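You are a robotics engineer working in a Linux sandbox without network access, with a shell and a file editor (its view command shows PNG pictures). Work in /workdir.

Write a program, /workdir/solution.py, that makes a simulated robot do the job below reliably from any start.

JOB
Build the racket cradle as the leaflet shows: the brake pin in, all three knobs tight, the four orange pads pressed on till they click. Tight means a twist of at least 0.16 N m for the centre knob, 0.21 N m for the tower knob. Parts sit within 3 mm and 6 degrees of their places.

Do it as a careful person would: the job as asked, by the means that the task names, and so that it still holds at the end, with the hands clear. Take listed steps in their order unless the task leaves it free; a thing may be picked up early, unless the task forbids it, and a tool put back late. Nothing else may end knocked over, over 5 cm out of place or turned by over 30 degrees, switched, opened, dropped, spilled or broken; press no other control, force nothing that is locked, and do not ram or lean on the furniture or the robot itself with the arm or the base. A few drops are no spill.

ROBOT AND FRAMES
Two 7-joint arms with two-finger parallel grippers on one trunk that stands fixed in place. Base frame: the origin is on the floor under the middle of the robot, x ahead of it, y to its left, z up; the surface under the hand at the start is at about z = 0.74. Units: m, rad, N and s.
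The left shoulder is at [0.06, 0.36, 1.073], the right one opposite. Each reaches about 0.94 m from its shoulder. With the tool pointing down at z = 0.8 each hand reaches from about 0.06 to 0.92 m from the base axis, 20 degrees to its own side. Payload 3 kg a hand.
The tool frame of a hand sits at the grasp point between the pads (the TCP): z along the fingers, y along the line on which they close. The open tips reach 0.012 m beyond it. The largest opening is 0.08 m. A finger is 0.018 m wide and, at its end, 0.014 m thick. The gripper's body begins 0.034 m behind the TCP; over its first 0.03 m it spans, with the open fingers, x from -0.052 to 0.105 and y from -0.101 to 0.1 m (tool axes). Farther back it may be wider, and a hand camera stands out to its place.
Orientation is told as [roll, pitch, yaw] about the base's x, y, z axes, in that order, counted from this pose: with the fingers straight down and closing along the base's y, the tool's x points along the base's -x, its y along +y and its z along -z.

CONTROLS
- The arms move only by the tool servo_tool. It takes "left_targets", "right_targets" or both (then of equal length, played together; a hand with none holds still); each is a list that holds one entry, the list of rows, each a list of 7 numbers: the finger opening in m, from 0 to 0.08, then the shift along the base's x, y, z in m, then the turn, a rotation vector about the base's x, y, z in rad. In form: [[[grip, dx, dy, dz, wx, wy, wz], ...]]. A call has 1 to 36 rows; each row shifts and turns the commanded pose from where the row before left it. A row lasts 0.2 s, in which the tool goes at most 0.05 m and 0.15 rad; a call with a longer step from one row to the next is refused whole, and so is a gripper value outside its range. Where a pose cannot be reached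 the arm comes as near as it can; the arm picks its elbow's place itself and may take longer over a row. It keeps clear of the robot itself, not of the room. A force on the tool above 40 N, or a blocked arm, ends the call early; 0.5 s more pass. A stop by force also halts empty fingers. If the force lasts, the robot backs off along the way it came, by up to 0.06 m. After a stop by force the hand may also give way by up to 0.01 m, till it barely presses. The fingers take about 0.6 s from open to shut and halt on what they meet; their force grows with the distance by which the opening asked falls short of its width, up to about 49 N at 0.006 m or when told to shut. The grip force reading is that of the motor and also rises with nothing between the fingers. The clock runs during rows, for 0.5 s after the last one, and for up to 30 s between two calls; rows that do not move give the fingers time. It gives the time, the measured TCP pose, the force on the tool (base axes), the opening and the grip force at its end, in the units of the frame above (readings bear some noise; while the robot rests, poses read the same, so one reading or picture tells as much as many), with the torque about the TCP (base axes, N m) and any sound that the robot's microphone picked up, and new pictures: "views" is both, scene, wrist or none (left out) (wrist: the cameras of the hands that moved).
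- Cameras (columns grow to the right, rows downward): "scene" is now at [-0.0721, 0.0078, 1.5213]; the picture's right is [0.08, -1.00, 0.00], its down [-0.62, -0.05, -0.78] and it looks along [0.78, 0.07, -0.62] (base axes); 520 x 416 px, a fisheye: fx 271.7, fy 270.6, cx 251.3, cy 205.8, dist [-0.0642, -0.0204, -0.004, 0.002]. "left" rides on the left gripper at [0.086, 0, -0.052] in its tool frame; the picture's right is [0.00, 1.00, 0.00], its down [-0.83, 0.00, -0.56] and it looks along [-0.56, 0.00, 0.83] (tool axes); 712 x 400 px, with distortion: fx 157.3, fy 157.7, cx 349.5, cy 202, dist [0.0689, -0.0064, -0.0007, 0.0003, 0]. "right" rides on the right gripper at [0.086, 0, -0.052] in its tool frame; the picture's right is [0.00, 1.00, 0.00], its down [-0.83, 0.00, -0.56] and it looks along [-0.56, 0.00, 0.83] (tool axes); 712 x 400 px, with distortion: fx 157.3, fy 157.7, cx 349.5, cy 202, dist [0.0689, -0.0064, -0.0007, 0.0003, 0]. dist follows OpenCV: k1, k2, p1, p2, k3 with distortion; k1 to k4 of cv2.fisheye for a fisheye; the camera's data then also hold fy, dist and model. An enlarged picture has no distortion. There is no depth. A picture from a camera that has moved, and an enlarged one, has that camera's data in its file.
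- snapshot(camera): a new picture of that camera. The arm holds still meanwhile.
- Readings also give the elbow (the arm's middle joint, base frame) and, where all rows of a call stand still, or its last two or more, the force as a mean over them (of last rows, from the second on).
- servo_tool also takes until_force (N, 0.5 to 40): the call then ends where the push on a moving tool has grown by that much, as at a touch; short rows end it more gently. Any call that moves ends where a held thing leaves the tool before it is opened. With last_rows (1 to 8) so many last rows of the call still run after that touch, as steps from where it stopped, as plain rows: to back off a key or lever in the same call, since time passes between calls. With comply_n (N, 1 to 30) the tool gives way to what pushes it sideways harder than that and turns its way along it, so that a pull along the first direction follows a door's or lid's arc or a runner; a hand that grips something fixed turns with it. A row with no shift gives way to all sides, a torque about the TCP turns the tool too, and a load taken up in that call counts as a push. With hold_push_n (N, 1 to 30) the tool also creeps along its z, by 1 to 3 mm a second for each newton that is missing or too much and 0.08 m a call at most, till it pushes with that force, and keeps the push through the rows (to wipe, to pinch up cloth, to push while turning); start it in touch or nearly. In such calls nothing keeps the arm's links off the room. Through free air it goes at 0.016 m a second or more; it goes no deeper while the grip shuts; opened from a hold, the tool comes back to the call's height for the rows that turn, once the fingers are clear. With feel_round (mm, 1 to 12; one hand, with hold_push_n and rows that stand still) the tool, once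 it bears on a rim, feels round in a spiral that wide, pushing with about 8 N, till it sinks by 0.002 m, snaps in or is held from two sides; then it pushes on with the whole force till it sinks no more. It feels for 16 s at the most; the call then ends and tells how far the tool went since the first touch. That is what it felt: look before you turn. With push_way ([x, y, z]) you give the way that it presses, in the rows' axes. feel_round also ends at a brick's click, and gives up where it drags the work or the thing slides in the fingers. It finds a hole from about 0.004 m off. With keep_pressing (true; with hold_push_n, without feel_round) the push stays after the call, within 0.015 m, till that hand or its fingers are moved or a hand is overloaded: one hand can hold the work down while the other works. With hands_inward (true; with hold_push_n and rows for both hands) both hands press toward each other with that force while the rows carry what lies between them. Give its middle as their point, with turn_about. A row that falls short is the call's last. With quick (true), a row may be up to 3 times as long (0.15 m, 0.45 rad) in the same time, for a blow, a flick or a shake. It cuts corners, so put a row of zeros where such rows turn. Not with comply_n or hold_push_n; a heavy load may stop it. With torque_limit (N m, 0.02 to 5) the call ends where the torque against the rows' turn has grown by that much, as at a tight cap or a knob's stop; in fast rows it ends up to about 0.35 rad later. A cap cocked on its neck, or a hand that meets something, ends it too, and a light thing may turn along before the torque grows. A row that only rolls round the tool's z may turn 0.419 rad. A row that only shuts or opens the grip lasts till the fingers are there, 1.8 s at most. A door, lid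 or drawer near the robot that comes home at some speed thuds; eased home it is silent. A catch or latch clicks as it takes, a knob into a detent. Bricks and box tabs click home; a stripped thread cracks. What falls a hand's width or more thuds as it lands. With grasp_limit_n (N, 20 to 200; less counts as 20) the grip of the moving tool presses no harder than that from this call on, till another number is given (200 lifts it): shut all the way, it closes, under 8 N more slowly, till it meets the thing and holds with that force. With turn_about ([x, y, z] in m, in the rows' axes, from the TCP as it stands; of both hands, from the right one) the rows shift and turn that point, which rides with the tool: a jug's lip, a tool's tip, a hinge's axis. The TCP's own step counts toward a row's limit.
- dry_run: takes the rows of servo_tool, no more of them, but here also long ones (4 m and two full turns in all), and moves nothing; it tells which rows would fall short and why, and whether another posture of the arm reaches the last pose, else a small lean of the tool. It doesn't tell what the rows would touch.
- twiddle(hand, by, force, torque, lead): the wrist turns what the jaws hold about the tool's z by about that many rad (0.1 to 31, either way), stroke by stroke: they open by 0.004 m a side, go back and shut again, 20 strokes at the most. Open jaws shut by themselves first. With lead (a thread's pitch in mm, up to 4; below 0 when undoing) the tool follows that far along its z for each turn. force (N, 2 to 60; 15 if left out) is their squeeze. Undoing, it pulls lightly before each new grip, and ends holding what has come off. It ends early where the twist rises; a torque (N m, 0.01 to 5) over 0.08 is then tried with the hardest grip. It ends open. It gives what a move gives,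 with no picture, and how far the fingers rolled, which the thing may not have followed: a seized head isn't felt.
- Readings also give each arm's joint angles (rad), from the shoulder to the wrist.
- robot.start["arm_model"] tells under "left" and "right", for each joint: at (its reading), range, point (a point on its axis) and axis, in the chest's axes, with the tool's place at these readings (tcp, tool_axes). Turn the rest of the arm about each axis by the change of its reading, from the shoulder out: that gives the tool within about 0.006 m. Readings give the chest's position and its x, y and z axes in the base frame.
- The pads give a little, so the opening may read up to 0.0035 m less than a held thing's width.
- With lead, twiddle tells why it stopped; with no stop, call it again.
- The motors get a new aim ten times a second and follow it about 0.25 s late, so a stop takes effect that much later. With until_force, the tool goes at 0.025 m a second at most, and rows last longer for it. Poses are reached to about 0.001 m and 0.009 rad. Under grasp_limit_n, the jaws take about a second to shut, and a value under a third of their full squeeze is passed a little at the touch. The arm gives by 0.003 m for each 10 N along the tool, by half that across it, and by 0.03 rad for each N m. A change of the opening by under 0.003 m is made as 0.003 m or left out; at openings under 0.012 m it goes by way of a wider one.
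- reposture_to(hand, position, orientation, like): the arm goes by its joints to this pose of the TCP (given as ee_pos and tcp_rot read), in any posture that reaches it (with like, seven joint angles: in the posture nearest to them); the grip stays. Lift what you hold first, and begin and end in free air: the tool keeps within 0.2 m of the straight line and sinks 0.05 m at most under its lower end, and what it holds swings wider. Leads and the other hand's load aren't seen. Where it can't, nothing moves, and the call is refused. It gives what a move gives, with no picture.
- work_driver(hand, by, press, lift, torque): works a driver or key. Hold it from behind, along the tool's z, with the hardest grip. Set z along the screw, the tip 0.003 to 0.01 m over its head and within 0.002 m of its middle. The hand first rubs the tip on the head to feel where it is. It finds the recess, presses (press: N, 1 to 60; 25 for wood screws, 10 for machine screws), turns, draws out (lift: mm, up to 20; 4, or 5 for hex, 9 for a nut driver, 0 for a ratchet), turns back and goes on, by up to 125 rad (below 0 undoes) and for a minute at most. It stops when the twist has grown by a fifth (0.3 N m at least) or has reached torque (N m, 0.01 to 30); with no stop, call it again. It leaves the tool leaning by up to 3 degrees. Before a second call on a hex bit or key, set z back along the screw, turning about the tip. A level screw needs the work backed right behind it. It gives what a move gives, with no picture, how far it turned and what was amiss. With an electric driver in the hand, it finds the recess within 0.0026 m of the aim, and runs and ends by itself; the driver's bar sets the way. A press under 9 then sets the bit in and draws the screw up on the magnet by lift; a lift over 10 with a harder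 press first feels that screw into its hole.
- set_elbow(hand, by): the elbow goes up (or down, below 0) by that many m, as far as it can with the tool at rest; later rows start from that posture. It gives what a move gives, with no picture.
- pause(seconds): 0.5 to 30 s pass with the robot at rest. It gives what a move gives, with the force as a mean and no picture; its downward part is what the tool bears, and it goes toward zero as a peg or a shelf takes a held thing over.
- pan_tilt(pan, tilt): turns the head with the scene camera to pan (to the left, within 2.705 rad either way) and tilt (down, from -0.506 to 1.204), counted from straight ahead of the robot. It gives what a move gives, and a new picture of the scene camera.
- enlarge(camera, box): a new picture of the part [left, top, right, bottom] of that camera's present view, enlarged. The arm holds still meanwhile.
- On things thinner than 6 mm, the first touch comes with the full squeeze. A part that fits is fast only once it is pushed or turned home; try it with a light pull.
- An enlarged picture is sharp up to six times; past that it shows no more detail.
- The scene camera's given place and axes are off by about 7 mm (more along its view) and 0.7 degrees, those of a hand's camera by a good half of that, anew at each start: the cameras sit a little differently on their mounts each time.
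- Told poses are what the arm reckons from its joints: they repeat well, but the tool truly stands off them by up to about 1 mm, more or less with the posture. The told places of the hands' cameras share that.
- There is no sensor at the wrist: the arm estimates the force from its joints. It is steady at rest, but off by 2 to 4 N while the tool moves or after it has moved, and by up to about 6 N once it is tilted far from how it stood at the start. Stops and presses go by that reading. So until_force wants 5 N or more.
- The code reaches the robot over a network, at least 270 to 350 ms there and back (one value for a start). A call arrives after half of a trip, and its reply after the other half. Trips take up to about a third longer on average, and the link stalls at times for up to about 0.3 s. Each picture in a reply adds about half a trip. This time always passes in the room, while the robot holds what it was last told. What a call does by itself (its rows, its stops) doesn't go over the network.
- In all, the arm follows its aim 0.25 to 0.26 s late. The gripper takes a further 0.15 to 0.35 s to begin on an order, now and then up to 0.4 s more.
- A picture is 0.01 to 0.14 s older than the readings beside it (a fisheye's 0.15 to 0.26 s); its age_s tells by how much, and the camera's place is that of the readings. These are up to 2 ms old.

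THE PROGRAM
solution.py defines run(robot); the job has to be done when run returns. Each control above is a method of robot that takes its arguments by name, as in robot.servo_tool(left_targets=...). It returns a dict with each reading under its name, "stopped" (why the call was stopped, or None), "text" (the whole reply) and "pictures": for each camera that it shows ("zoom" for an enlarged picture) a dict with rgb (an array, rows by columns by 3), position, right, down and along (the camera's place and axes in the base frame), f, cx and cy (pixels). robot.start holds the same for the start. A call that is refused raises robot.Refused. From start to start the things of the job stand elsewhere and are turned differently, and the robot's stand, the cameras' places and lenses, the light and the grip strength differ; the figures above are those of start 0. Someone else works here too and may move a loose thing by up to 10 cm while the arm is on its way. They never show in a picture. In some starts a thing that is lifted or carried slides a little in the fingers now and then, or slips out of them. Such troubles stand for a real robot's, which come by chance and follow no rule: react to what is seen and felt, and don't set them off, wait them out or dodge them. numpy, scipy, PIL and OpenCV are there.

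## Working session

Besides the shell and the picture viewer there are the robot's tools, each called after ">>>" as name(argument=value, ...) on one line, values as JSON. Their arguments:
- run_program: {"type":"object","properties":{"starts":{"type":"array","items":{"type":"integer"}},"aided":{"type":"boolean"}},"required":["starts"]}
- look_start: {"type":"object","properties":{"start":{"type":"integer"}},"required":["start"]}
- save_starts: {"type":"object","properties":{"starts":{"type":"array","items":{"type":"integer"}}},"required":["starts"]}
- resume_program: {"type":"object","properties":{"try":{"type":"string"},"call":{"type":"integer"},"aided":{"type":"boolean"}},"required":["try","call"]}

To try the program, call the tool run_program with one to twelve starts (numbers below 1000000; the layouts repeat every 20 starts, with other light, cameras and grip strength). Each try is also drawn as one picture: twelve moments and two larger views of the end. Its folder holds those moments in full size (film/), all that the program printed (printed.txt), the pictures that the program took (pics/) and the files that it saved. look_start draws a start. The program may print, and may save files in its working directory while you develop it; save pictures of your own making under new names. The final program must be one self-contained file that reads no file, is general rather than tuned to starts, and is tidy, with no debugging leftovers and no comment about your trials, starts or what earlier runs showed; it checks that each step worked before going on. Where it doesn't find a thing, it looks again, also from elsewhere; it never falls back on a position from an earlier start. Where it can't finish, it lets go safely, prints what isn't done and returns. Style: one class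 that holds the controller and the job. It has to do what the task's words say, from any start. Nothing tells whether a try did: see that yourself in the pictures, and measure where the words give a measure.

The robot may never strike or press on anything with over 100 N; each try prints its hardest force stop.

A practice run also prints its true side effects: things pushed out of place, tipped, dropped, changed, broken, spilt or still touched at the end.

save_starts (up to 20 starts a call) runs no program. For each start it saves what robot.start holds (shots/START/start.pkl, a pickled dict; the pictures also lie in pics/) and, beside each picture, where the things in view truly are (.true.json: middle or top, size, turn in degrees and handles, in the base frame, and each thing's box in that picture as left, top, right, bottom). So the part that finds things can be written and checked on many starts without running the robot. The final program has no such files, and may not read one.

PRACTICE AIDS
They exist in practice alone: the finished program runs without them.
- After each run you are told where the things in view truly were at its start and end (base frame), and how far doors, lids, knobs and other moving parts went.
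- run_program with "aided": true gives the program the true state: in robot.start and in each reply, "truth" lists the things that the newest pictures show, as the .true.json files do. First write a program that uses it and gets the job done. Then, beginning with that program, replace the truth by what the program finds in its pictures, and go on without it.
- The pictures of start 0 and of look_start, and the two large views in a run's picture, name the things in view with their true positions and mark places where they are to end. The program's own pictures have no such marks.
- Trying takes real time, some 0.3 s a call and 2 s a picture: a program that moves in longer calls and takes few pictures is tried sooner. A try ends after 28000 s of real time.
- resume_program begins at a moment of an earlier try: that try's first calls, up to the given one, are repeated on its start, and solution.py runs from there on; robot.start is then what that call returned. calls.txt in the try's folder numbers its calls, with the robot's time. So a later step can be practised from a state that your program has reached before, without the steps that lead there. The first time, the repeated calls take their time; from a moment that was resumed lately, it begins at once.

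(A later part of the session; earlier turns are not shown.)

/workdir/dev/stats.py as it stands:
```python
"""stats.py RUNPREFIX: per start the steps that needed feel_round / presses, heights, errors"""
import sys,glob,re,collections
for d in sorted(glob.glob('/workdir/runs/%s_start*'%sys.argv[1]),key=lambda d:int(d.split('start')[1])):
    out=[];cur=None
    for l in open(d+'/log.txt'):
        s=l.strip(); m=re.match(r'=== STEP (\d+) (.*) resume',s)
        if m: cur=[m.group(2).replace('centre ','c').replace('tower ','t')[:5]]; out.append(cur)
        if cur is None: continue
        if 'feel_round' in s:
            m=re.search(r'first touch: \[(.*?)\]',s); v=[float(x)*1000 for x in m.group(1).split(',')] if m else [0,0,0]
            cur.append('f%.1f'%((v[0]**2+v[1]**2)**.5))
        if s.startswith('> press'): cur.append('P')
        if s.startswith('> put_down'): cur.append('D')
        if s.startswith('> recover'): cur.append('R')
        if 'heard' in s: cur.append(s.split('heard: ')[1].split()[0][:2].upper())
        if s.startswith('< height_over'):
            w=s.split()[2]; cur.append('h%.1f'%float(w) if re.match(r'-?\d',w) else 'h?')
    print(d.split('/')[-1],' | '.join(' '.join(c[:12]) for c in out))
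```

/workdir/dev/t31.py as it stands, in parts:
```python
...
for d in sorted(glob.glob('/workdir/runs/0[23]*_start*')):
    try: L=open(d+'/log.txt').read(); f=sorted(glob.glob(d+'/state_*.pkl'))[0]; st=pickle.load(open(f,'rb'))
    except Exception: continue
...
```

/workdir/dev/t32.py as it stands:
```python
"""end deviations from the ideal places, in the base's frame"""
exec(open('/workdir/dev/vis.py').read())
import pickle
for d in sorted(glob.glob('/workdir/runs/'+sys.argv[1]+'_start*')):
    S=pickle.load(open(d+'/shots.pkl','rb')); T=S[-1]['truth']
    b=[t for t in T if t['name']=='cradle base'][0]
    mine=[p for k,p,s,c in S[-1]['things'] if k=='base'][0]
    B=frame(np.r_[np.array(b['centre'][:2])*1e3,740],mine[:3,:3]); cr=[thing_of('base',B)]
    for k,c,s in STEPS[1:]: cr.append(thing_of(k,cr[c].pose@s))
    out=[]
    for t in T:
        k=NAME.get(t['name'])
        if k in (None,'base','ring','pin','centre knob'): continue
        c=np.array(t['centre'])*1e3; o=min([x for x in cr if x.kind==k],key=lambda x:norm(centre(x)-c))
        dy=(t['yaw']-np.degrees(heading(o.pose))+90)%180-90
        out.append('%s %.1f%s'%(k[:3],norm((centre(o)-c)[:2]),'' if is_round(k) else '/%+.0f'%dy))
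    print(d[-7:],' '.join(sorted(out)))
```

```bash
cd /workdir; export OMP_NUM_THREADS=1 OPENBLAS_NUM_THREADS=1; grep -n "" runs/034_start73/log.txt | cut -c1-200 | tail -118 | head -76 | grep -v TRUE; cat dev/show.py | head -40
```

```text
203:  > fetch bar base(706.7 61.2 740.0 | yaw -107.8 lean 0.0) s0.64 (0.0 0.0 49.0 | yaw 0.0 lean 0.0)
204:    > search bar
205:    > inspect right bar(899.2 112.1 738.9 | yaw 86.9 lean 0.4) s0.83
206:      #119 t244 servo_t r 13  (796.2 65.7 999.2 | yaw -149.6 slant 17.5) w56.4 F[-1, 1, 0] Tz0.01 q3 0.33 ey-219  
207:      #121 picture 31 attempt/assemble/fetch/inspect
208:      > notice rec [bar]
209:      #122 t248 servo_t r 4  (800.2 44.4 999.7 | yaw 179.5 slant 17.2) w56.4 F[0, 1, 0] Tz0.03 q3 0.18 ey-209  
210:      #124 picture 32 attempt/assemble/fetch/inspect
211:    < inspect bar(898.9 111.8 741.0 | yaw 86.8 lean 0.3) s0.83 bar(898.9 111.8 741.0 | yaw 86.8 lean 0.3) s0.83 cpu 2.3
212:    > rearrange bar(898.9 111.8 741.0 | yaw 86.8 lean 0.3) s0.83 arr(2, 4, 4)
213:      > stopover bar(898.9 111.8 741.0 | yaw 86.8 lean 0.3) s0.83 fn
214:      > haul bar(898.9 111.8 741.0 | yaw 86.8 lean 0.3) s0.83 arr(2, 4, 4)
215:      < haul plan[left c2.06 take(907.0 260.7 811.8 | yaw -3.2 slant 22.9) w29 o43 early0.0 seat(843.8 111.8 741.0 | yaw 101.2 lean 0.3)] 
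216:      > drag bar(898.9 111.8 741.0 | yaw 86.8 lean 0.3) s0.83 plan[left c2.06 take(907.0 260.7 811.8 | yaw -3.2 slant 22.9) w29 o43 early0.0 seat(843.8 111.8 741.0 | yaw 101.2 lean 0.3)]
217:        > grip bar(898.9 111.8 741.0 | yaw 86.8 lean 0.3) s0.83 plan[left c2.06 take(907.0 260.7 811.8 | yaw -3.2 slant 22.9) w29 o43 early0.0 seat(843.8 111.8 741.0 | yaw 101.2 lean 0.3)]
218:          > park right
219:            #125 t259 servo_t r 22  (300.7 -580.7 1119.6 | yaw 0.1 slant 0.4) w56.4 F[0, 2, 0] Tz0.10 q3 -0.35 ey-334  
220:          #126 t262 servo_t l 14  (906.7 259.9 866.2 | yaw -3.3 slant 22.8) w43.1 F[1, -2, 0] Tz0.11 q3 0.02 ey323  
221:          #128 picture 33 attempt/assemble/fetch/rearrange/drag/grip
222:          #129 t267 servo_t l 9 {'until_force': 7.0} (906.3 260.6 821.8 | yaw -3.3 slant 23.1) w43.1 F[2, -1, 2] Tz-0.04 q3 0.02 ey324  
223:          #130 t269 servo_t l 4 {'until_force': 7.0} (905.1 261.4 811.2 | yaw -3.3 slant 22.9) w43.1 F[2, 0, 1] Tz-0.08 q3 0.01 ey323  
224:          #131 t271 servo_t l 1 {'grasp_limit_n': 200} (905.7 261.2 811.7 | yaw -2.9 slant 23.0) w29.1 F[2, 0, 0] Tz-0.15 q3 0.01 ey323  
225:        #132 t277 servo_t l 24 {'until_force': 30} (814.7 258.6 812.1 | yaw 11.4 slant 23.0) w29.1 F[2, 1, 1] Tz0.03 q3 -0.17 ey290  
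226:        #133 t278 servo_t l 1  (814.6 258.4 813.2 | yaw 11.4 slant 23.0) w43.1 F[2, 0, -1] Tz-0.12 q3 -0.18 ey289  
227:        #134 t280 servo_t l 4  (814.7 258.9 857.2 | yaw 11.3 slant 22.9) w43.1 F[2, -1, -1] Tz-0.02 q3 -0.18 ey292  
228:    < rearrange  cpu 1.2
229:    > search bar
230:    > inspect left bar(844.9 112.5 741.0 | yaw 101.4 lean 0.0) s0.83
231:      #135 t281 servo_t l 1  (814.9 258.7 865.0 | yaw 11.3 slant 23.0) w43.1 F[2, 0, -1] Tz-0.07 q3 -0.18 ey293  
232:      #136 t285 repostu l 0  (778.5 122.5 1001.2 | yaw -149.9 slant 17.2) w43.1 F[2, 1, 0] Tz-0.05 q3 0.04 ey275  
233:      #138 picture 34 attempt/assemble/fetch/inspect
235:      > notice rec [bar]
236:      #139 t290 servo_t l 4  (785.5 67.1 1001.3 | yaw 179.9 slant 17.2) w43.1 F[2, 0, -1] Tz-0.14 q3 0.20 ey277  
237:      #141 picture 35 attempt/assemble/fetch/inspect
238:    < inspect bar(843.1 111.7 740.3 | yaw 100.8 lean 0.2) s0.86 bar(843.0 111.7 740.3 | yaw 100.8 lean 0.2) s0.86 cpu 3.2
239:    > take bar(843.1 111.7 740.3 | yaw 100.8 lean 0.2) s0.86 plan[left c2.62 take(843.1 111.7 755.9 | yaw -79.2 slant 22.9) w45 o59 early0.5 seat(706.7 61.2 789.0 | yaw 72.2 lean 0.0)]
240:      > grip bar(843.1 111.7 740.3 | yaw 100.8 lean 0.2) s0.86 plan[left c2.62 take(843.1 111.7 755.9 | yaw -79.2 slant 22.9) w45 o59 early0.5 seat(706.7 61.2 789.0 | yaw 72.2 lean 0.0)]
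241:        #142 t298 servo_t l 13  (843.1 111.3 818.0 | yaw -78.8 slant 23.0) w58.9 F[2, -1, 0] Tz-0.01 q3 0.17 ey295  
242:        #143 t299 servo_t l 1  (842.8 111.4 809.4 | yaw -79.5 slant 22.9) w58.9 F[2, -3, 2] Tz0.02 q3 0.18 ey295  
243:        #145 picture 36 attempt/assemble/fetch/take/grip
244:        #146 t303 servo_t l 9 {'until_force': 7.0} (842.9 112.2 765.4 | yaw -79.5 slant 22.9) w58.9 F[1, 0, 2] Tz-0.26 q3 0.18 ey292  
245:        #147 t305 servo_t l 4 {'until_force': 7.0} (842.4 112.3 755.9 | yaw -79.0 slant 22.9) w58.9 F[4, 0, 1] Tz0.05 q3 0.18 ey291  
246:        #148 t306 servo_t l 1 {'grasp_limit_n': 200} (842.4 112.5 756.0 | yaw -79.0 slant 22.9) w45.0 F[4, 0, 2] Tz0.19 q3 0.18 ey291  
247:      > measure_grasp left [0.70, 0.70, 0.35]
248:        #150 picture 37 attempt/assemble/fetch/take/measure_grasp
250:      < measure_grasp  (842.3 112.3 740.5 | yaw 100.8 lean 0.2) in tool [ 5.87 -0.13 14.32] [ -35.5   -0.  -176.3] bias [ 0.3 -0.  -0.1] 
251:      #151 t310 servo_t l 5 {'until_force': 14} (842.6 112.3 770.5 | yaw -79.0 slant 22.9) w45.0 F[2, 0, -8] Tz-0.09 q3 0.18 ey293  
252:    < take  bar(842.4 112.1 740.3 | yaw 101.0 lean 0.2) s0.86 
253:  < fetch plan[left c2.62 take(843.1 111.7 755.9 | yaw -79.2 slant 22.9) w45 o59 early0.5 seat(706.7 61.2 789.0 | yaw 72.2 lean 0.0)] cpu 7.2
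254:  > insert left base(706.7 61.2 740.0 | yaw -107.8 lean 0.0) s0.64 (0.0 -0.0 49.0 | yaw 180.0 lean 0.0)
255:    > aim_at left base(706.7 61.2 740.0 | yaw -107.8 lean 0.0) s0.64 [706.7, 61.2, 819.0] (706.8 61.3 859.5 | yaw -107.6 slant 22.8)
256:      #152 t312 servo_t l 1  (842.6 112.2 794.0 | yaw -79.0 slant 22.9) w45.0 F[1, -1, -5] Tz-0.10 q3 0.18 ey295  
257:      #153 t314 servo_t l 5  (792.7 34.9 874.2 | yaw -107.6 slant 22.7) w45.0 F[1, -1, -7] Tz-0.03 q3 0.21 ey267  
258:      #155 picture 38 attempt/assemble/insert/aim_at
260:      > track rec base(706.7 61.2 740.0 | yaw -107.8 lean 0.0) s0.64
261:      < track False base(706.7 61.2 740.0 | yaw -107.8 lean 0.0) s0.64 
262:      > find_cradle left
263:        #156 t317 servo_t l 2  (793.0 35.0 901.6 | yaw -107.6 slant 22.7) w45.0 F[2, -2, -7] Tz-0.23 q3 0.21 ey269  
264:        #157 t320 servo_t l 7  (650.7 -4.6 965.5 | yaw -105.1 slant 17.0) w45.0 F[2, 1, -6] Tz-0.01 q3 -0.04 ey211  
265:        #159 picture 39 attempt/assemble/insert/aim_at/find_cradle
267:        > track rec base(706.7 61.2 740.0 | yaw -107.8 lean 0.0) s0.64
268:        < track False base(706.7 61.2 740.0 | yaw -107.8 lean 0.0) s0.64 
269:        #160 t324 servo_t l 6  (619.5 -4.2 1094.7 | yaw -105.1 slant 17.4) w45.0 F[1, 1, -8] Tz0.09 q3 -0.02 ey231  
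270:        #162 picture 40 attempt/assemble/insert/aim_at/find_cradle
272:        > track rec base(706.7 61.2 740.0 | yaw -107.8 lean 0.0) s0.64
273:        < track False base(706.7 61.2 740.0 | yaw -107.8 lean 0.0) s0.64 
274:        #163 t328 servo_t l 8  (656.5 164.5 1028.2 | yaw -90.2 slant 0.2) w45.0 F[-1, -2, -6] Tz-0.02 q3 -0.08 ey303  
275:        #165 picture 41 attempt/assemble/insert/aim_at/find_cradle
277:        > track rec base(706.7 61.2 740.0 | yaw -107.8 lean 0.0) s0.64
278:        < track False base(706.7 61.2 740.0 | yaw -107.8 lean 0.0) s0.64 
"""show.py run n1 n2 ... [raw] : overlays of the program's belief after each of these pictures -> /tmp/a.png"""
import sys,pickle
exec(open('/workdir/dev/vis.py').read())
def shot(run,n):
    d=glob.glob('/workdir/runs/'+run)[0]; S=pickle.load(open(d+'/shots.pkl','rb')); F=sorted(glob.glob(d+'/pics/*zoom.png'),key=lambda f:int(f.split('/')[-1].split('_')[0]))
    F=F[len(F)-len(S):] if len(F)>len(S) else F
    e=S[n]; v=view_of(picture(F[n]),e['told'],e['mount']) if 'told' in e else view_of(picture(F[n]),e['mount']); v.e=e; v.masks=colour_masks(v,e['tint'])
    v.screens=[Record(kind='hand',shape=hand_shape(e['width']),pose=e['tool'])]
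    v.things=[]
    for k,p,s,c in e['things']:
        t=thing_of(k,p); t.score=s; t.carrier=c or None; v.things.append(t)
    v.held=[thing_of(k,p) for k,p in e['held']]
    return v
if __name__=='__main__':
    run=sys.argv[1]; ims=[]; ns=[a for a in sys.argv[2:] if a[0].isdigit()]
    ns=[i for a in ns for i in (range(int(a.split('-')[0]),int(a.split('-')[1])+1) if '-' in a else [int(a)])]
    for n in ns:
        v=shot(run,n); im=overlay(v,[] if 'raw' in sys.argv else v.things+v.held,scale=2 if len(ns)==1 else 1,label='label' in sys.argv)
        for c,w in (((0,0,0),3),((255,255,255),1)): cv2.putText(im,'%d %s'%(n,v.e['tag']),(4,14),0,.5,c,w)
        ims.append(im)
    grid(ims,'/tmp/a.png',cols=1 if len(ns)==1 else 2 if len(ns)<7 else 3,scale=1 if len(ns)<7 else .7)
```

```bash
cd /workdir; export OMP_NUM_THREADS=1 OPENBLAS_NUM_THREADS=1; python dev/show.py 034_start73 38 39 40 41; grep -n "TRUE base\|TRUE.*base\|find_cradle\|track" runs/034_start73/log.txt | cut -c1-200 | head -30
```

```text
92:> find_cradle right
94:  #63 picture 18 attempt/assemble/find_cradle
95:  > track rec base(710.9 60.8 740.0 | yaw -107.8 lean 0.0) s0.64
96:  < track True base(707.1 61.2 740.0 | yaw -107.9 lean 0.0) s0.64 
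174:      > track rec base(707.1 61.2 740.0 | yaw -107.9 lean 0.0) s0.64
175:      < track True base(706.8 61.2 740.0 | yaw -108.1 lean 0.0) s0.64 
195:      > track rec base(706.8 61.2 740.0 | yaw -108.1 lean 0.0) s0.64
196:      < track True base(706.7 61.2 740.0 | yaw -107.8 lean 0.0) s0.64 
260:      > track rec base(706.7 61.2 740.0 | yaw -107.8 lean 0.0) s0.64
261:      < track False base(706.7 61.2 740.0 | yaw -107.8 lean 0.0) s0.64 
262:      > find_cradle left
265:        #159 picture 39 attempt/assemble/insert/aim_at/find_cradle
267:        > track rec base(706.7 61.2 740.0 | yaw -107.8 lean 0.0) s0.64
268:        < track False base(706.7 61.2 740.0 | yaw -107.8 lean 0.0) s0.64 
270:        #162 picture 40 attempt/assemble/insert/aim_at/find_cradle
272:        > track rec base(706.7 61.2 740.0 | yaw -107.8 lean 0.0) s0.64
273:        < track False base(706.7 61.2 740.0 | yaw -107.8 lean 0.0) s0.64 
275:        #165 picture 41 attempt/assemble/insert/aim_at/find_cradle
277:        > track rec base(706.7 61.2 740.0 | yaw -107.8 lean 0.0) s0.64
278:        < track False base(706.7 61.2 740.0 | yaw -107.8 lean 0.0) s0.64 
280:        #168 picture 42 attempt/assemble/insert/aim_at/find_cradle
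282:        > track rec base(706.7 61.2 740.0 | yaw -107.8 lean 0.0) s0.64
283:        < track False base(706.7 61.2 740.0 | yaw -107.8 lean 0.0) s0.64 
```

View /tmp/a.png

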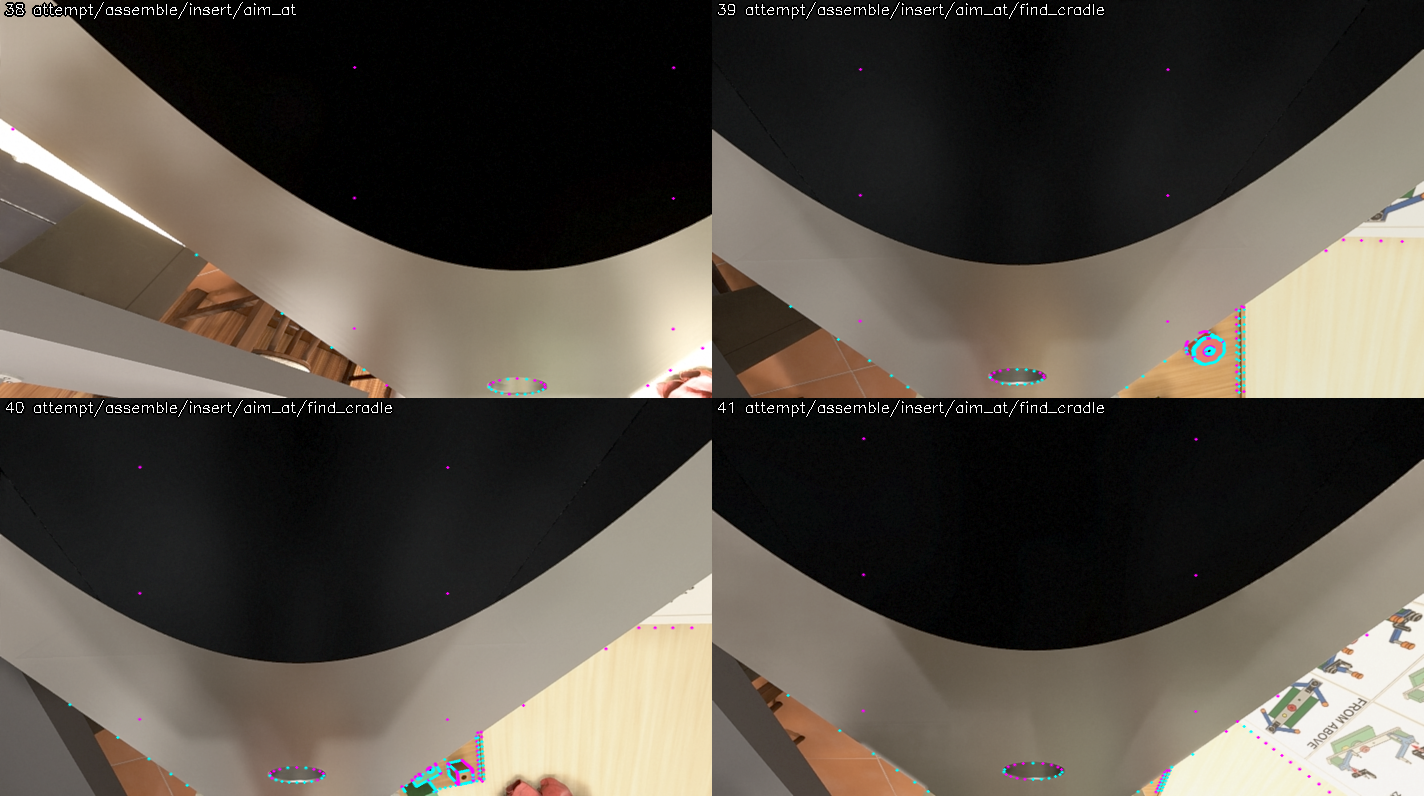

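```bash
cd /workdir; export OMP_NUM_THREADS=1 OPENBLAS_NUM_THREADS=1; cat dev/st.py; sed -i "s#try: L=open(d+'/log.txt').read(); f=sorted(glob.glob(d+'/state_\*.pkl'))\[0\]; st=pickle.load(open(f,'rb'))#try: L=open(d+'/log.txt').read(); f=(sorted(glob.glob(d+'/state_*.pkl'))+sorted(glob.glob('/workdir/runs/033_start47/state_*.pkl')))[0]; st=dict(pickle.load(open(f,'rb'))); st['bounds']=pickle.load(open(d+'/shots.pkl','rb'))[-1]['bounds']#" dev/t31.py; python dev/t31.py; sed -n 498,510p runs/034_start62/log.txt | cut -c1-200; grep -n "def table_bounds" -A32 src/d_finding.py
```

```text
"""offline: load a pickled state into a builder with a fake robot: c=state('014_start0',80)"""
exec(open('/workdir/dev/t12.py').read().split("if __name__")[0])
exec(open('/workdir/dev/appendix.py').read().split('def draw')[0].replace("open('log.txt', 'w')","sys.stdout"))
def state(run,call):
    R=Fake(int(run.split('start')[1])%20); c=CradleBuilder(R); vars(c).update(pickle.load(open('/workdir/runs/%s/state_%04d.pkl'%(run,call),'rb')))
    for t in c.things: t.shape=SHAPES[t.kind]
    for h in c.hands: R.q[h.name]=c.joints(h); R.ch[h.name]=h.chain
    return c
126 033_start47 779 [ -29. -123.] 1361 -2 [ 0.22  0.97 -0.09] 13 LEANT
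138 034_start62 143 [ -46. -131.] 1319 3 [-0.07  0.96 -0.26] 34 
140 029_start20 479 [  47. -132.] 1319 0 [-0.07  0.96 -0.26] 31 
140 033_start20 454 [  47. -131.] 1319 2 [-0.07  0.96 -0.26] 31 
140 029_start20 749 [  47. -132.] 1319 -1 [-0.08  0.96 -0.26] 32 
144 034_start60 458 [  47. -136.] 1319 0 [-0.07  0.96 -0.26] 35 
144 034_start62 292 [ -23. -142.] 1339 -1 [-0.08  0.97 -0.21] 35 LEANT
148 029_start24 567 [  48. -140.] 1319 -1 [-0.08  0.96 -0.26] 39 
151 034_start67 19 [ -35. -147.] 1361 0 [ 0.1   0.99 -0.12] 39 LEANT
153 029_start24 515 [  47. -146.] 1319 0 [-0.09  0.96 -0.25] 44 
154 029_start24 547 [  48. -146.] 1320 0 [-0.09  0.96 -0.25] 45 
154 029_start24 531 [  48. -146.] 1320 1 [-0.09  0.96 -0.25] 45 
166 033_start48 195 [  56. -157.] 1322 0 [-0.11  0.97 -0.22] 57 
178 034_start67 20 [ -98. -148.] 1319 1 [-0.08  0.96 -0.26] 81 
187 034_start66 273 [   0. -187.] 1317 1 [-0.06  0.96 -0.27] 76 
191 029_start23 36 [ -98. -164.] 1315 0 [-0.03  0.95 -0.3 ] 91 
192 033_start23 52 [-101. -164.] 1313 1 [-0.03  0.95 -0.3 ] 93 
193 030_start26 116 [  -2. -193.] 1318 0 [-0.07  0.96 -0.27] 82 
194 034_start65 673 [  51. -188.] 1320 0 [-0.08  0.96 -0.26] 84 
195 034_start66 156 [   0. -195.] 1319 2 [-0.07  0.97 -0.25] 84 
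196 034_start63 52 [-101. -168.] 1313 0 [-0.04  0.95 -0.3 ] 97 
197 030_start26 220 [  -2. -197.] 1319 1 [-0.08  0.96 -0.26] 86 
  > clear_site
  > fetch block bar(550.8 131.3 789.1 | yaw 169.3 lean 0.0) s0.84 (-149.0 0.0 12.0 | yaw 180.0 lean 0.0)
    > search block
    > inspect left block(486.5 -264.1 747.6 | yaw 87.4 lean 0.0) s0.86
      > park right
        #291 t726 repostu r 0  (299.2 -579.8 1120.0 | yaw -0.2 slant 0.3) w59.6 F[-1, 1, -1] Tz-0.03 q3 -0.02 ey-258  
      #292 t729 repostu l 0  (354.0 435.1 1129.8 | yaw -93.4 slant 0.9) w59.0 F[0, 2, 2] Tz0.00 q3 -0.28 ey403 stopped (left hand): the arm was blocked the left forearm leant on something, up to 52 N
      ! RuntimeError the left arm stopped: stopped (left hand): the arm was blocked; the commanded pose is now the measured one
    ! RuntimeError the left arm stopped: stopped (left hand): the arm was blocked; the commanded pose is now the measured one
  > recover
  > clear_site
  > fetch block bar(550.8 131.3 789.1 | yaw 169.3 lean 0.0) s0.84 (-149.0 0.0 12.0 | yaw 180.0 lean 0.0)
    > search block
336:def table_bounds(views, base):
337-    """The table's near right and far left corner, from the place and the length of its front edge."""
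338-    xs, ys = np.arange(centre(base)[0] - 50, 100, -3.0), centre(base)[1] + np.arange(-1000, 1001, 10.0)
339-    cells = np.stack(np.meshgrid(xs, ys, TABLE, indexing='ij'), -1)[:, :, 0]
340-    drop = np.zeros((len(xs) - 8, len(ys)))
341-    for view in views:
342-        pixels = project(view, cells)
343-        light = np.log(sample(view.tones[..., 1], pixels))
344-        drop = np.maximum(drop, (light[:-8] - light[8:]) * in_picture(view, pixels[8:]))
345-    strength = np.percentile(drop[:, 50:140], 30, axis=1)
346-    rows = np.flatnonzero(strength >= 0.7 * strength.max())
347-    row = int(np.median(rows[rows < rows[0] + 10]))
348-    edge = cv2.morphologyEx((drop[row] > 0.3 * strength[row]).astype(np.uint8), cv2.MORPH_CLOSE, np.ones((25, 1)))
349-    gaps = np.r_[0, np.flatnonzero(edge == 0), len(ys) - 1]
350-    right, left = ys[gaps[gaps < 100].max()] + 5, ys[gaps[gaps > 100].min()] - 5
351-    return np.array([(xs[row + 4], right), (FAR, np.clip(right + TABLE_WIDTH, left - 30, left + 120))])
352-
353-
```

```bash
cd /workdir; export OMP_NUM_THREADS=1 OPENBLAS_NUM_THREADS=1; grep -n "stopped" runs/034_start6[01345]/log.txt runs/034_start66/log.txt runs/034_start7[789]/log.txt | grep -v TOUCH | cut -c1-300; python dev/t32.py 034; python dev/stats.py 034 | cut -c1-200 | head -60
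```

```text
runs/034_start61/log.txt:243:      #136 t259 servo_t l 18 {'until_force': 30} (577.0 127.0 801.5 | yaw -50.3 slant 0.1) w45.0 F[0, 0, 1] Tz0.13 q3 0.21 ey297 stopped in row 18 (left hand): the force on the tool passed its limit at 40 N (the readings are from after the stop) 
runs/034_start61/log.txt:670:    #392 t898 servo_t l 2 {'hold_push_n': 8, 'feel_round': 4, 'push_way': [0, 0, -1]} (681.8 1.1 864.6 | yaw -50.2 slant 0.2) w40.0 F[0, -1, 2] Tz0.14 q3 0.02 ey224 stopped in row 2 (left hand): it sank and bears again, or is held from two sides the left tool went since 
runs/034_start63/log.txt:461:    #274 t692 servo_t l 2 {'hold_push_n': 8, 'feel_round': 4, 'push_way': [0, 0, -1]} (676.6 322.7 850.9 | yaw 87.5 slant 11.7) w31.8 F[1, -1, 0] Tz0.15 q3 -0.03 ey334 stopped in row 2 (left hand): it sank and bears again, or is held from two sides the left tool went sin
runs/034_start63/log.txt:646:    #379 t885 servo_t l 2 {'hold_push_n': 8, 'feel_round': 4, 'push_way': [0, 0, -1]} (660.7 11.9 864.6 | yaw -93.1 slant 1.1) w39.8 F[1, 1, -1] Tz-0.06 q3 0.03 ey232 stopped in row 2 (left hand): it sank and bears again, or is held from two sides the left tool went sinc
runs/034_start63/log.txt:766:    #445 t996 servo_t l 2 {'hold_push_n': 8, 'feel_round': 4, 'push_way': [0, 0, -1]} (661.2 23.9 873.3 | yaw -93.0 slant 0.2) w25.2 F[0, 1, 1] Tz-0.10 q3 0.03 ey237 stopped in row 2 (left hand): it sank and bears again, or is held from two sides the left tool went since
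runs/034_start65/log.txt:453:    #268 t656 servo_t r 2 {'hold_push_n': 8, 'feel_round': 4, 'push_way': [0, 0, -1]} (332.9 263.0 854.7 | yaw 128.1 slant 1.1) w31.9 F[1, 0, 2] Tz-0.08 q3 0.05 ey-126 stopped in row 2 (right hand): it sank and bears again, or is held from two sides the right tool went s
runs/034_start65/log.txt:679:      #392 t875 servo_t l 17  (378.6 472.8 947.9 | yaw 54.4 slant 10.8) w0.0 F[0, -1, 0] Tz-0.03 q3 0.03 ey345 stopped in row 4 (left hand): the held thing left the tool heard: thud
runs/034_start65/log.txt:1134:      #670 t1691 servo_t l 7  (489.4 -207.7 917.9 | yaw -66.7 slant 0.2) w4.8 F[-1, -1, -1] Tz0.02 q3 0.29 ey175 stopped in row 7 (left hand): the held thing left the tool heard: thud
runs/034_start65/log.txt:1322:      #772 t1861 servo_t r 7  (477.9 -250.6 883.4 | yaw 14.1 slant 0.1) w9.7 F[3, -3, -2] Tz-0.03 q3 0.01 ey-338 stopped in row 5 (right hand): the held thing left the tool 
runs/034_start66/log.txt:571:    #334 t776 servo_t l 2 {'hold_push_n': 8, 'feel_round': 4, 'push_way': [0, 0, -1]} (527.4 350.0 863.9 | yaw -18.1 slant 0.3) w47.7 F[-1, 1, 3] Tz0.00 q3 0.07 ey361 stopped in row 2 (left hand): it sank and bears again, or is held from two sides the left tool went sinc
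runs/034_start66/log.txt:677:      #391 t872 servo_t l 6  (529.5 430.3 938.3 | yaw 67.9 slant 0.2) w0.0 F[0, 0, 1] Tz-0.03 q3 0.26 ey371 stopped in row 5 (left hand): the held thing left the tool heard: thud
runs/034_start66/log.txt:1377:    #808 t1957 servo_t l 2 {'hold_push_n': 8, 'feel_round': 4, 'push_way': [0, 0, -1]} (532.7 88.1 914.4 | yaw -79.3 slant 68.0) w22.7 F[0, -2, 4] Tz-0.15 q3 -0.24 ey142 stopped in row 2 (left hand): it sank and bears again, or is held from two sides the left tool went 
runs/034_start77/log.txt:672:    #382 t851 servo_t r 2 {'hold_push_n': 8, 'feel_round': 4, 'push_way': [0, 0, -1]} (346.9 152.8 863.7 | yaw 114.0 slant 0.3) w39.8 F[-2, -2, 1] Tz0.00 q3 0.04 ey-185 stopped in row 2 (right hand): it sank and bears again, or is held from two sides the right tool went 
start60 arm 1.5/-1 arm 2.1/+1 bar 0.0/+1 blo 1.3/-0 blo 2.2/-3 pad 0.2 pad 2.6 pad 4.0 sup 1.0/+1 sup 1.1/-0 tow 0.9 tow 1.9
start61 arm 0.4/-0 arm 1.2/-0 bar 1.0/-0 blo 0.5/-0 blo 1.3/+2 pad 0.7 pad 1.4 pad 2.4 sup 0.9/-4 sup 1.4/-4 tow 1.0 tow 1.5
start62 arm 1.2/+1 arm 2.1/-1 bar 1.4/-1 blo 1.4/+0 blo 2.1/-1 pad 2.0 pad 2.9 pad 3.9 sup 1.1/-4 sup 1.3/-4 tow 1.0 tow 2.2
start63 arm 1.2/+0 arm 1.6/-1 bar 1.4/+0 blo 1.2/+0 blo 2.1/+0 pad 1.4 pad 2.6 pad 2.8 sup 0.5/-4 sup 0.9/-3 tow 1.3 tow 1.5
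start64 arm 0.9/-1 arm 1.7/+1 bar 1.0/+0 blo 0.1/-1 blo 0.2/-1 pad 1.0 pad 1.8 pad 3.6 sup 0.3/-4 sup 1.7/-3 tow 0.9 tow 1.3
start65 arm 1.6/-0 arm 1.6/-3 bar 1.0/-0 blo 1.1/-2 blo 1.2/-1 pad 1.7 pad 2.9 pad 5.3 sup 1.1/-4 sup 1.3/-4 tow 1.0 tow 1.2
start66 arm 1.0/-0 arm 1.2/-1 bar 1.0/-0 blo 0.9/-2 blo 1.4/-0 pad 0.6 pad 2.4 pad 3.3 sup 0.9/-3 sup 1.4/-3 tow 1.1 tow 2.0
start67 arm 312.8/+63 arm 356.4/+63 bar 215.4/-43 blo 139.9/+49 blo 246.4/+61 pad 208.7 pad 61.4 pad 98.8 sup 244.3/-27 sup 349.3/-27 tow 143.7 tow 265.4
start73 arm 268.5/-78 arm 286.7/-78 bar 196.6/+78 blo 187.6/-51 blo 237.0/-60 pad 174.7 pad 190.1 pad 249.0 sup 236.0/+12 sup 331.6/+12 tow 170.2 tow 62.4
start77 arm 0.6/-0 arm 1.0/-0 bar 1.0/-0 blo 1.5/-3 blo 2.1/+1 pad 0.4 pad 1.2 pad 1.4 sup 0.8/-4 sup 1.0/-4 tow 0.1 tow 1.4
start78 arm 1.3/-0 arm 1.8/-0 bar 1.4/-0 blo 0.3/-0 blo 2.0/+1 pad 1.0 pad 1.8 pad 2.3 sup 1.3/-2 sup 1.4/-3 tow 1.1 tow 1.2
start79 arm 1.5/-2 arm 2.5/-2 bar 1.0/+1 blo 1.7/-1 blo 2.7/-1 pad 3.7 pad 4.9 pad 5.8 sup 1.6/-2 sup 2.7/-3 tow 1.8 tow 1.8
034_start60 ring h0.8 | bar h0.1 | pin D h-0.1 | cknob h7.2 h-0.9 | block h-3.6 | block h-0.2 | arm h-3.0 | arm h0.2 | suppo h-0.3 | suppo h1.6 | tknob h6.0 h-1.1 | tknob h6.9 h-0.3 | pad h1.5 P SN h0
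034_start61 ring h0.9 | bar h-0.0 | pin h-0.3 | cknob h7.4 h0.0 | block h-0.8 | block h-0.1 | arm h-0.3 | arm f0.9 h0.3 | suppo h1.5 | suppo h1.6 | tknob h6.7 h0.5 | tknob h6.3 h-0.9 | pad h1.6 P h1.6
034_start62 ring h0.9 | bar h0.1 | pin h1.1 | cknob h7.8 h-1.7 | block h-0.7 | block R h-0.8 | arm h-0.2 | arm h-0.2 | suppo h1.2 | suppo h1.7 | tknob h6.8 h0.2 | tknob h6.5 h-0.7 | pad h1.7 P h1.7 P 
034_start63 ring h0.3 | bar h0.5 | pin h0.1 | cknob h7.6 h-1.4 | block f1.0 h-0.5 | block h-1.9 | arm h-0.6 | arm f1.6 h-0.8 | suppo h1.5 | suppo f0.4 h0.2 | tknob h7.0 h0.7 | tknob h6.2 h-0.8 | pad h
034_start64 ring h-0.1 | bar h-0.3 | pin h0.1 | cknob h7.5 h-1.6 | block h-3.1 | block h-0.6 | arm h-1.7 | arm h-0.1 | suppo h0.5 | suppo h1.1 | tknob h7.2 h0.6 | tknob h7.1 h0.6 | pad h1.4 P SN h0.4 
034_start65 ring h0.3 | bar h-0.4 | pin h-0.6 | cknob h6.8 h-1.1 | block f0.9 h-1.0 | block h-0.5 | arm h-1.0 | arm h-0.2 | suppo TH R h1.4 | suppo D h1.0 | tknob h6.7 h-0.1 | tknob h6.1 h-0.0 | pad T
034_start66 ring h0.6 | bar h0.3 | pin h-0.5 | cknob h7.6 h-0.8 | block h-1.2 | block h-0.3 | arm f0.8 h-0.8 | arm h0.2 | suppo TH R h0.3 | suppo D h1.2 | tknob h6.0 h-0.1 | tknob h6.9 h0.9 | pad h1.1
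034_start67 
034_start73 ring D h0.3 | bar R
034_start77 ring D h0.1 | bar h-0.7 | pin R D h0.1 | cknob h6.7 h-0.8 | block h-1.7 | block h-0.2 | arm f1.8 h-1.3 | arm h0.2 | suppo h0.6 | suppo h1.8 | tknob h5.5 h-1.6 | tknob h6.7 h-0.5 | pad h0.7
034_start78 ring h0.6 | bar h-0.1 | pin h-0.6 | cknob h7.0 h0.2 | block h? h? R h-2.6 | block h-0.6 | arm h-1.4 | arm h0.0 | suppo h1.6 | suppo h0.5 | tknob h6.7 h0.7 | tknob h6.4 h-0.5 | pad h1.8 P S
034_start79 ring D h-0.3 | bar h-0.6 | pin D h-0.3 | cknob h5.7 h0.3 | block h-2.6 | block h-0.2 | arm h-1.8 | arm h-0.1 | suppo h0.9 | suppo h0.6 | tknob h6.5 h4.3 h0.6 | tknob h6.6 h0.0 | pad h1.6 P
```

```bash
cd /workdir; cat dev/t32.py; for s in 60 62 65 79; do echo == $s; awk '/> square_up/{f=1} f' runs/034_start$s/log.txt | grep "nudge\|< track True \(arm\|bar\|base\)\|until_force': 15\|TRUE" | cut -c1-170 | head -34; done
```

```text
"""end deviations from the ideal places, in the base's frame"""
exec(open('/workdir/dev/vis.py').read())
import pickle
for d in sorted(glob.glob('/workdir/runs/'+sys.argv[1]+'_start*')):
    S=pickle.load(open(d+'/shots.pkl','rb')); T=S[-1]['truth']
    b=[t for t in T if t['name']=='cradle base'][0]
    mine=[p for k,p,s,c in S[-1]['things'] if k=='base'][0]
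    B=frame(np.r_[np.array(b['centre'][:2])*1e3,740],mine[:3,:3]); cr=[thing_of('base',B)]
    for k,c,s in STEPS[1:]: cr.append(thing_of(k,cr[c].pose@s))
    out=[]
    for t in T:
        k=NAME.get(t['name'])
        if k in (None,'base','ring','pin','centre knob'): continue
        c=np.array(t['centre'])*1e3; o=min([x for x in cr if x.kind==k],key=lambda x:norm(centre(x)-c))
        dy=(t['yaw']-np.degrees(heading(o.pose))+90)%180-90
        out.append('%s %.1f%s'%(k[:3],norm((centre(o)-c)[:2]),'' if is_round(k) else '/%+.0f'%dy))
    print(d[-7:],' '.join(sorted(out)))
== 60
    < track True base(436.5 151.9 740.0 | yaw 160.4 lean 0.0) s0.71 
    < track True bar(436.0 152.4 789.1 | yaw 160.0 lean 0.2) s0.78 
    < track True arm(285.1 207.3 851.1 | yaw 158.3 lean 0.5) s0.78 
    < track True arm(587.6 97.5 850.3 | yaw -19.5 lean 0.3) s0.85 
  > nudge pad(313.7 100.8 892.7 | yaw 35.1 lean 1.2) s0.77 0.04
    #793 t1918 servo_t l 3 {'until_force': 15} (315.6 99.9 916.0 | yaw -87.9 slant 0.2) w22.7 F[-6, -4, 4] Tz0.15 q3 0.18 ey351  
    TRUE knob (587, 98, 882) y48 t0; arm (558, 108, 879) y-19 t0; support (305, 199, 888) y160 t0; knob (286, 207, 882) y81 t0; ring (436, 151, 784) y-72 t0; bar (436, 15
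    < track True base(436.1 151.3 740.0 | yaw 160.4 lean 0.0) s0.71 
    < track True bar(435.3 152.2 789.1 | yaw 160.3 lean 0.2) s0.78 
    < track True arm(285.8 206.5 851.1 | yaw 158.1 lean 0.4) s0.78 
    < track True arm(588.9 97.7 850.4 | yaw -19.0 lean 0.3) s0.85 
  > nudge pad(314.2 100.0 892.7 | yaw 34.9 lean 1.3) s0.77 0.04
    #802 t1934 servo_t l 4 {'until_force': 15} (316.0 99.3 915.6 | yaw -88.0 slant 0.5) w22.7 F[-8, -3, 3] Tz0.12 q3 0.20 ey348  
    TRUE knob (285, 205, 882) y81 t0; block (577, 103, 826) y160 t0; bar (436, 152, 839) y-19 t0; support (568, 106, 888) y-20 t0; pad (497, 37, 906) y161 t0; knob (587, 
    < track True base(435.9 151.4 740.0 | yaw 160.4 lean 0.0) s0.71 
    < track True bar(434.9 152.4 789.1 | yaw 160.9 lean 0.2) s0.78 
    < track True arm(285.2 205.3 851.2 | yaw 158.7 lean 0.3) s0.78 
    < track True arm(589.2 99.4 850.3 | yaw -18.5 lean 0.2) s0.85 
  > nudge pad(498.2 36.6 891.8 | yaw 40.5 lean 0.9) s0.68 -0.02
    #811 t1952 servo_t l 2 {'until_force': 15} (497.9 38.4 914.6 | yaw 28.8 slant 0.5) w23.5 F[2, -3, 0] Tz0.15 q3 0.16 ey282  
    TRUE arm (558, 109, 879) y-19 t0; pad (497, 37, 905) y160 t0; pad (554, 204, 905) y91 t0
    < track True base(436.2 152.0 740.0 | yaw 160.4 lean 0.0) s0.71 
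    < track True bar(436.5 152.1 789.1 | yaw 160.8 lean 0.2) s0.78 
    < track True arm(284.6 205.3 851.3 | yaw 158.7 lean 0.3) s0.78 
    < track True arm(589.2 99.4 850.4 | yaw -18.9 lean 0.2) s0.85 
  > nudge pad(314.2 99.0 892.6 | yaw 35.4 lean 1.5) s0.77 0.03
    #820 t1968 servo_t l 3 {'until_force': 15} (316.2 98.6 915.4 | yaw -72.8 slant 0.7) w23.1 F[-5, -3, 2] Tz0.26 q3 0.10 ey354  
    TRUE block (577, 104, 826) y160 t0; pad (498, 38, 906) y161 t0; knob (285, 205, 882) y82 t0; knob (588, 100, 882) y49 t0; block (296, 200, 826) y-23 t0; pad (553, 205
    < track True base(436.1 151.8 740.0 | yaw 160.4 lean 0.0) s0.71 
    < track True bar(436.8 152.2 789.1 | yaw 161.0 lean 0.2) s0.78 
    < track True arm(285.1 204.9 851.2 | yaw 159.0 lean 0.3) s0.78 
    < track True arm(589.7 99.8 850.4 | yaw -18.2 lean 0.2) s0.85 
  > nudge pad(498.9 36.6 891.7 | yaw 40.7 lean 0.8) s0.68 -0.03
    #829 t1984 servo_t l 3 {'until_force': 15} (498.2 39.4 914.3 | yaw 28.4 slant 0.4) w23.5 F[2, -2, -1] Tz0.13 q3 0.04 ey275  
== 62
    < track True base(550.6 130.8 740.0 | yaw 168.9 lean 0.0) s0.68 
    < track True bar(551.0 131.4 789.0 | yaw 168.5 lean 0.0) s0.84 
    < track True arm(709.0 99.8 850.6 | yaw -9.6 lean 0.3) s0.84 
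  > nudge pad(628.9 23.8 891.9 | yaw 4.8 lean 1.1) s0.78 -0.03
    #809 t2178 servo_t l 3 {'until_force': 15} (629.3 24.7 914.9 | yaw 43.2 slant 0.4) w23.1 F[6, -3, 1] Tz0.03 q3 0.01 ey247  
    TRUE pad (628, 23, 905) y106 t0
    < track True base(550.6 130.6 740.0 | yaw 168.9 lean 0.0) s0.68 
    < track True bar(551.2 131.1 789.0 | yaw 168.5 lean 0.0) s0.84 
    < track True arm(393.3 163.5 850.7 | yaw 168.0 lean 0.3) s0.81 
    < track True arm(709.0 99.6 850.6 | yaw -9.7 lean 0.2) s0.84 
  > nudge pad(439.7 63.3 893.0 | yaw 34.3 lean 1.3) s0.67 0.02
    #818 t2196 servo_t l 2 {'until_force': 15} (440.8 62.9 914.8 | yaw -88.8 slant 0.2) w23.1 F[-3, -1, 1] Tz-0.18 q3 0.23 ey301  
    TRUE pad (440, 64, 905) y-92 t0
    < track True base(550.3 131.1 740.0 | yaw 168.8 lean 0.0) s0.68 
    < track True bar(551.0 131.8 789.0 | yaw 168.4 lean 0.0) s0.84 
    < track True arm(393.8 164.5 850.7 | yaw 168.1 lean 0.3) s0.81 
    < track True arm(708.9 100.0 850.6 | yaw -9.5 lean 0.2) s0.84 
  > nudge pad(628.8 23.8 891.7 | yaw 4.9 lean 1.0) s0.78 -0.03
    #827 t2214 servo_t l 3 {'until_force': 15} (627.8 23.7 913.8 | yaw 42.7 slant 0.4) w23.3 F[7, -5, 1] Tz0.02 q3 -0.05 ey240  
    TRUE pad (628, 23, 905) y104 t0
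    < track True base(550.5 130.5 740.0 | yaw 168.9 lean 0.0) s0.68 
    < track True bar(551.1 131.1 789.0 | yaw 168.5 lean 0.0) s0.84 
    < track True arm(393.4 163.2 850.7 | yaw 168.1 lean 0.3) s0.81 
    < track True arm(709.0 99.6 850.6 | yaw -9.6 lean 0.1) s0.84 
  > nudge pad(440.0 63.1 892.8 | yaw 34.4 lean 1.4) s0.67 0.01
    #836 t2231 servo_t l 2 {'until_force': 15} (440.7 62.5 915.4 | yaw -89.2 slant 0.0) w23.1 F[-4, -1, 0] Tz0.01 q3 0.17 ey300  
    < track True base(550.6 130.6 740.0 | yaw 168.8 lean 0.0) s0.68 
    < track True bar(551.2 131.3 789.0 | yaw 168.4 lean 0.0) s0.84 
    < track True arm(394.0 164.2 850.6 | yaw 168.1 lean 0.3) s0.81 
    < track True arm(709.3 99.6 850.6 | yaw -9.4 lean 0.1) s0.84 
  > nudge pad(629.2 23.3 891.4 | yaw 5.0 lean 0.9) s0.78 -0.03
    #845 t2248 servo_t l 3 {'until_force': 15} (628.9 24.5 913.1 | yaw 42.9 slant 0.4) w24.0 F[6, -6, 1] Tz-0.04 q3 -0.13 ey231  
    TRUE pad (628, 23, 905) y103 t0; knob (707, 98, 882) y82 t0
    < track True base(550.3 130.4 740.0 | yaw 168.8 lean 0.0) s0.68 
== 65
    < track True base(425.0 145.3 739.9 | yaw 128.0 lean 0.0) s0.78 
    < track True bar(425.0 146.0 788.9 | yaw 128.1 lean 0.1) s0.81 
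    < track True arm(326.7 273.2 850.6 | yaw 128.1 lean 0.5) s0.79 
    < track True arm(524.6 18.6 850.3 | yaw -54.7 lean 0.4) s0.82 
  > nudge pad(413.8 21.4 891.7 | yaw 22.5 lean 1.3) s0.72 0.05
    #860 t2010 servo_t r 4 {'until_force': 15} (414.3 21.8 914.5 | yaw 2.5 slant 0.5) w22.5 F[2, 1, 1] Tz-0.05 q3 -0.04 ey-264 stopped in row 4 (right hand): TOUCH 
    TRUE pad (414, 22, 905) y15 t0
    < track True base(425.5 145.1 739.9 | yaw 128.1 lean 0.0) s0.78 
    < track True bar(425.2 145.6 788.9 | yaw 128.1 lean 0.1) s0.81 
    < track True arm(326.5 272.8 850.6 | yaw 128.0 lean 0.5) s0.79 
    < track True arm(524.3 18.8 850.2 | yaw -54.7 lean 0.4) s0.82 
  > nudge pad(413.6 21.7 891.7 | yaw 22.4 lean 1.4) s0.72 0.05
    #869 t2025 servo_t r 4 {'until_force': 15} (414.5 21.7 914.2 | yaw 2.6 slant 0.3) w22.5 F[2, 0, 1] Tz0.10 q3 -0.01 ey-264 stopped in row 4 (right hand): TOUCH 
    TRUE pad (414, 22, 905) y17 t0
    < track True base(425.7 145.2 739.9 | yaw 128.1 lean 0.0) s0.78 
    < track True bar(425.4 145.7 788.9 | yaw 128.1 lean 0.1) s0.81 
    < track True arm(326.7 273.0 850.6 | yaw 128.0 lean 0.5) s0.79 
    < track True arm(524.4 18.8 850.1 | yaw -54.7 lean 0.4) s0.82 
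  > nudge pad(413.8 21.8 891.8 | yaw 22.4 lean 1.4) s0.72 0.05
    #878 t2040 servo_t r 4 {'until_force': 15} (414.3 21.8 914.1 | yaw 2.4 slant 0.2) w22.5 F[4, -1, -1] Tz0.10 q3 0.02 ey-265 stopped in row 4 (right hand): TOUCH 
    TRUE pad (414, 22, 905) y19 t0
    < track True base(425.5 144.9 739.9 | yaw 128.1 lean 0.0) s0.78 
    < track True bar(425.4 145.3 788.9 | yaw 128.0 lean 0.1) s0.81 
    < track True arm(326.6 272.9 850.7 | yaw 128.0 lean 0.4) s0.79 
    < track True arm(524.3 18.2 850.0 | yaw -54.8 lean 0.4) s0.82 
== 79
    < track True base(550.9 198.7 739.9 | yaw 95.1 lean 0.0) s0.66 
    < track True bar(550.5 199.1 788.9 | yaw 93.7 lean 0.2) s0.81 
    < track True arm(540.5 359.3 850.7 | yaw 91.4 lean 0.5) s0.82 
    < track True arm(561.0 38.6 850.3 | yaw -89.1 lean 0.2) s0.81 
  > nudge tower knob(560.8 39.1 872.5 | yaw 11.1 lean 0.3) s0.84 0.02
    #843 t1975 servo_t l 4 {'until_force': 15} (565.4 38.5 890.2 | yaw -88.4 slant 0.1) w31.5 F[-1, -1, 0] Tz-0.16 q3 0.31 ey284  
    TRUE support (537, 339, 888) y92 t0; ring (551, 198, 784) y105 t0; pad (650, 109, 906) y84 t0; pin (545, 254, 792) y104 t0; arm (538, 328, 879) y93 t0; block (536, 34
    < track True base(550.7 198.6 739.9 | yaw 95.1 lean 0.0) s0.66 
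    < track True bar(550.3 198.8 788.9 | yaw 95.1 lean 0.2) s0.81 
    < track True arm(536.4 359.1 850.7 | yaw 92.9 lean 0.6) s0.82 
    < track True arm(564.8 38.4 850.3 | yaw -87.7 lean 0.2) s0.81 
  > nudge pad(452.2 288.7 892.3 | yaw 38.9 lean 0.8) s0.79 0.04
    #853 t1992 servo_t l 4 {'until_force': 15} (453.8 287.1 915.4 | yaw 47.3 slant 0.6) w22.7 F[-10, 7, 6] Tz-0.19 q3 0.13 ey347  
    TRUE pad (651, 108, 905) y84 t0; pad (453, 288, 906) y114 t0; block (567, 51, 826) y-86 t0; pad (628, 297, 906) y4 t0; support (538, 338, 888) y92 t0; arm (539, 327, 
    < track True base(550.8 199.2 739.9 | yaw 95.1 lean 0.0) s0.66 
    < track True bar(551.3 198.4 788.9 | yaw 95.4 lean 0.2) s0.81 
    < track True arm(537.0 358.6 850.6 | yaw 93.2 lean 0.6) s0.82 
    < track True arm(566.0 38.2 850.2 | yaw -87.6 lean 0.2) s0.81 
  > nudge pad(474.8 100.8 891.7 | yaw 35.6 lean 1.0) s0.74 0.05
    #862 t2008 servo_t l 4 {'until_force': 15} (475.2 98.4 913.2 | yaw -27.0 slant 0.1) w22.9 F[6, 6, 0] Tz-0.19 q3 0.30 ey309  
    TRUE arm (565, 70, 879) y-87 t0; pad (627, 297, 905) y5 t0; ring (551, 198, 784) y106 t0; knob (568, 39, 882) y-174 t0; support (566, 59, 888) y-88 t0; knob (535, 358
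    < track True base(551.1 199.0 739.9 | yaw 95.1 lean 0.0) s0.66 
    < track True bar(551.0 198.2 788.9 | yaw 95.9 lean 0.2) s0.81 
    < track True arm(535.0 358.3 850.6 | yaw 93.6 lean 0.5) s0.82 
    < track True arm(567.1 38.2 850.2 | yaw -87.1 lean 0.2) s0.81 
  > nudge tower knob(567.1 38.7 872.5 | yaw 13.3 lean 0.3) s0.84 -0.01
    #872 t2026 servo_t l 2 {'until_force': 15} (563.8 39.0 891.1 | yaw -91.4 slant 0.4) w31.2 F[1, 0, 0] Tz-0.22 q3 0.03 ey258  
    TRUE pad (629, 296, 906) y4 t0; arm (540, 327, 879) y92 t0; support (539, 338, 888) y92 t0; arm (563, 69, 879) y-88 t0; block (538, 347, 826) y-87 t0; pad (453, 289, 
    < track True base(550.8 198.7 739.9 | yaw 95.1 lean 0.0) s0.66 
    < track True bar(550.8 197.9 788.9 | yaw 94.6 lean 0.2) s0.81 
    < track True arm(538.4 358.5 850.7 | yaw 92.4 lean 0.5) s0.82 
    < track True arm(563.9 37.2 850.2 | yaw -88.2 lean 0.1) s0.81 
  > nudge pad(453.6 288.7 892.1 | yaw 38.4 lean 1.0) s0.79 0.05
    #882 t2044 servo_t l 4 {'until_force': 15} (453.7 287.7 915.9 | yaw 46.7 slant 0.5) w22.6 F[-3, 2, 4] Tz-0.04 q3 -0.22 ey365 stopped in row 4 (left hand): TOUCH 
```

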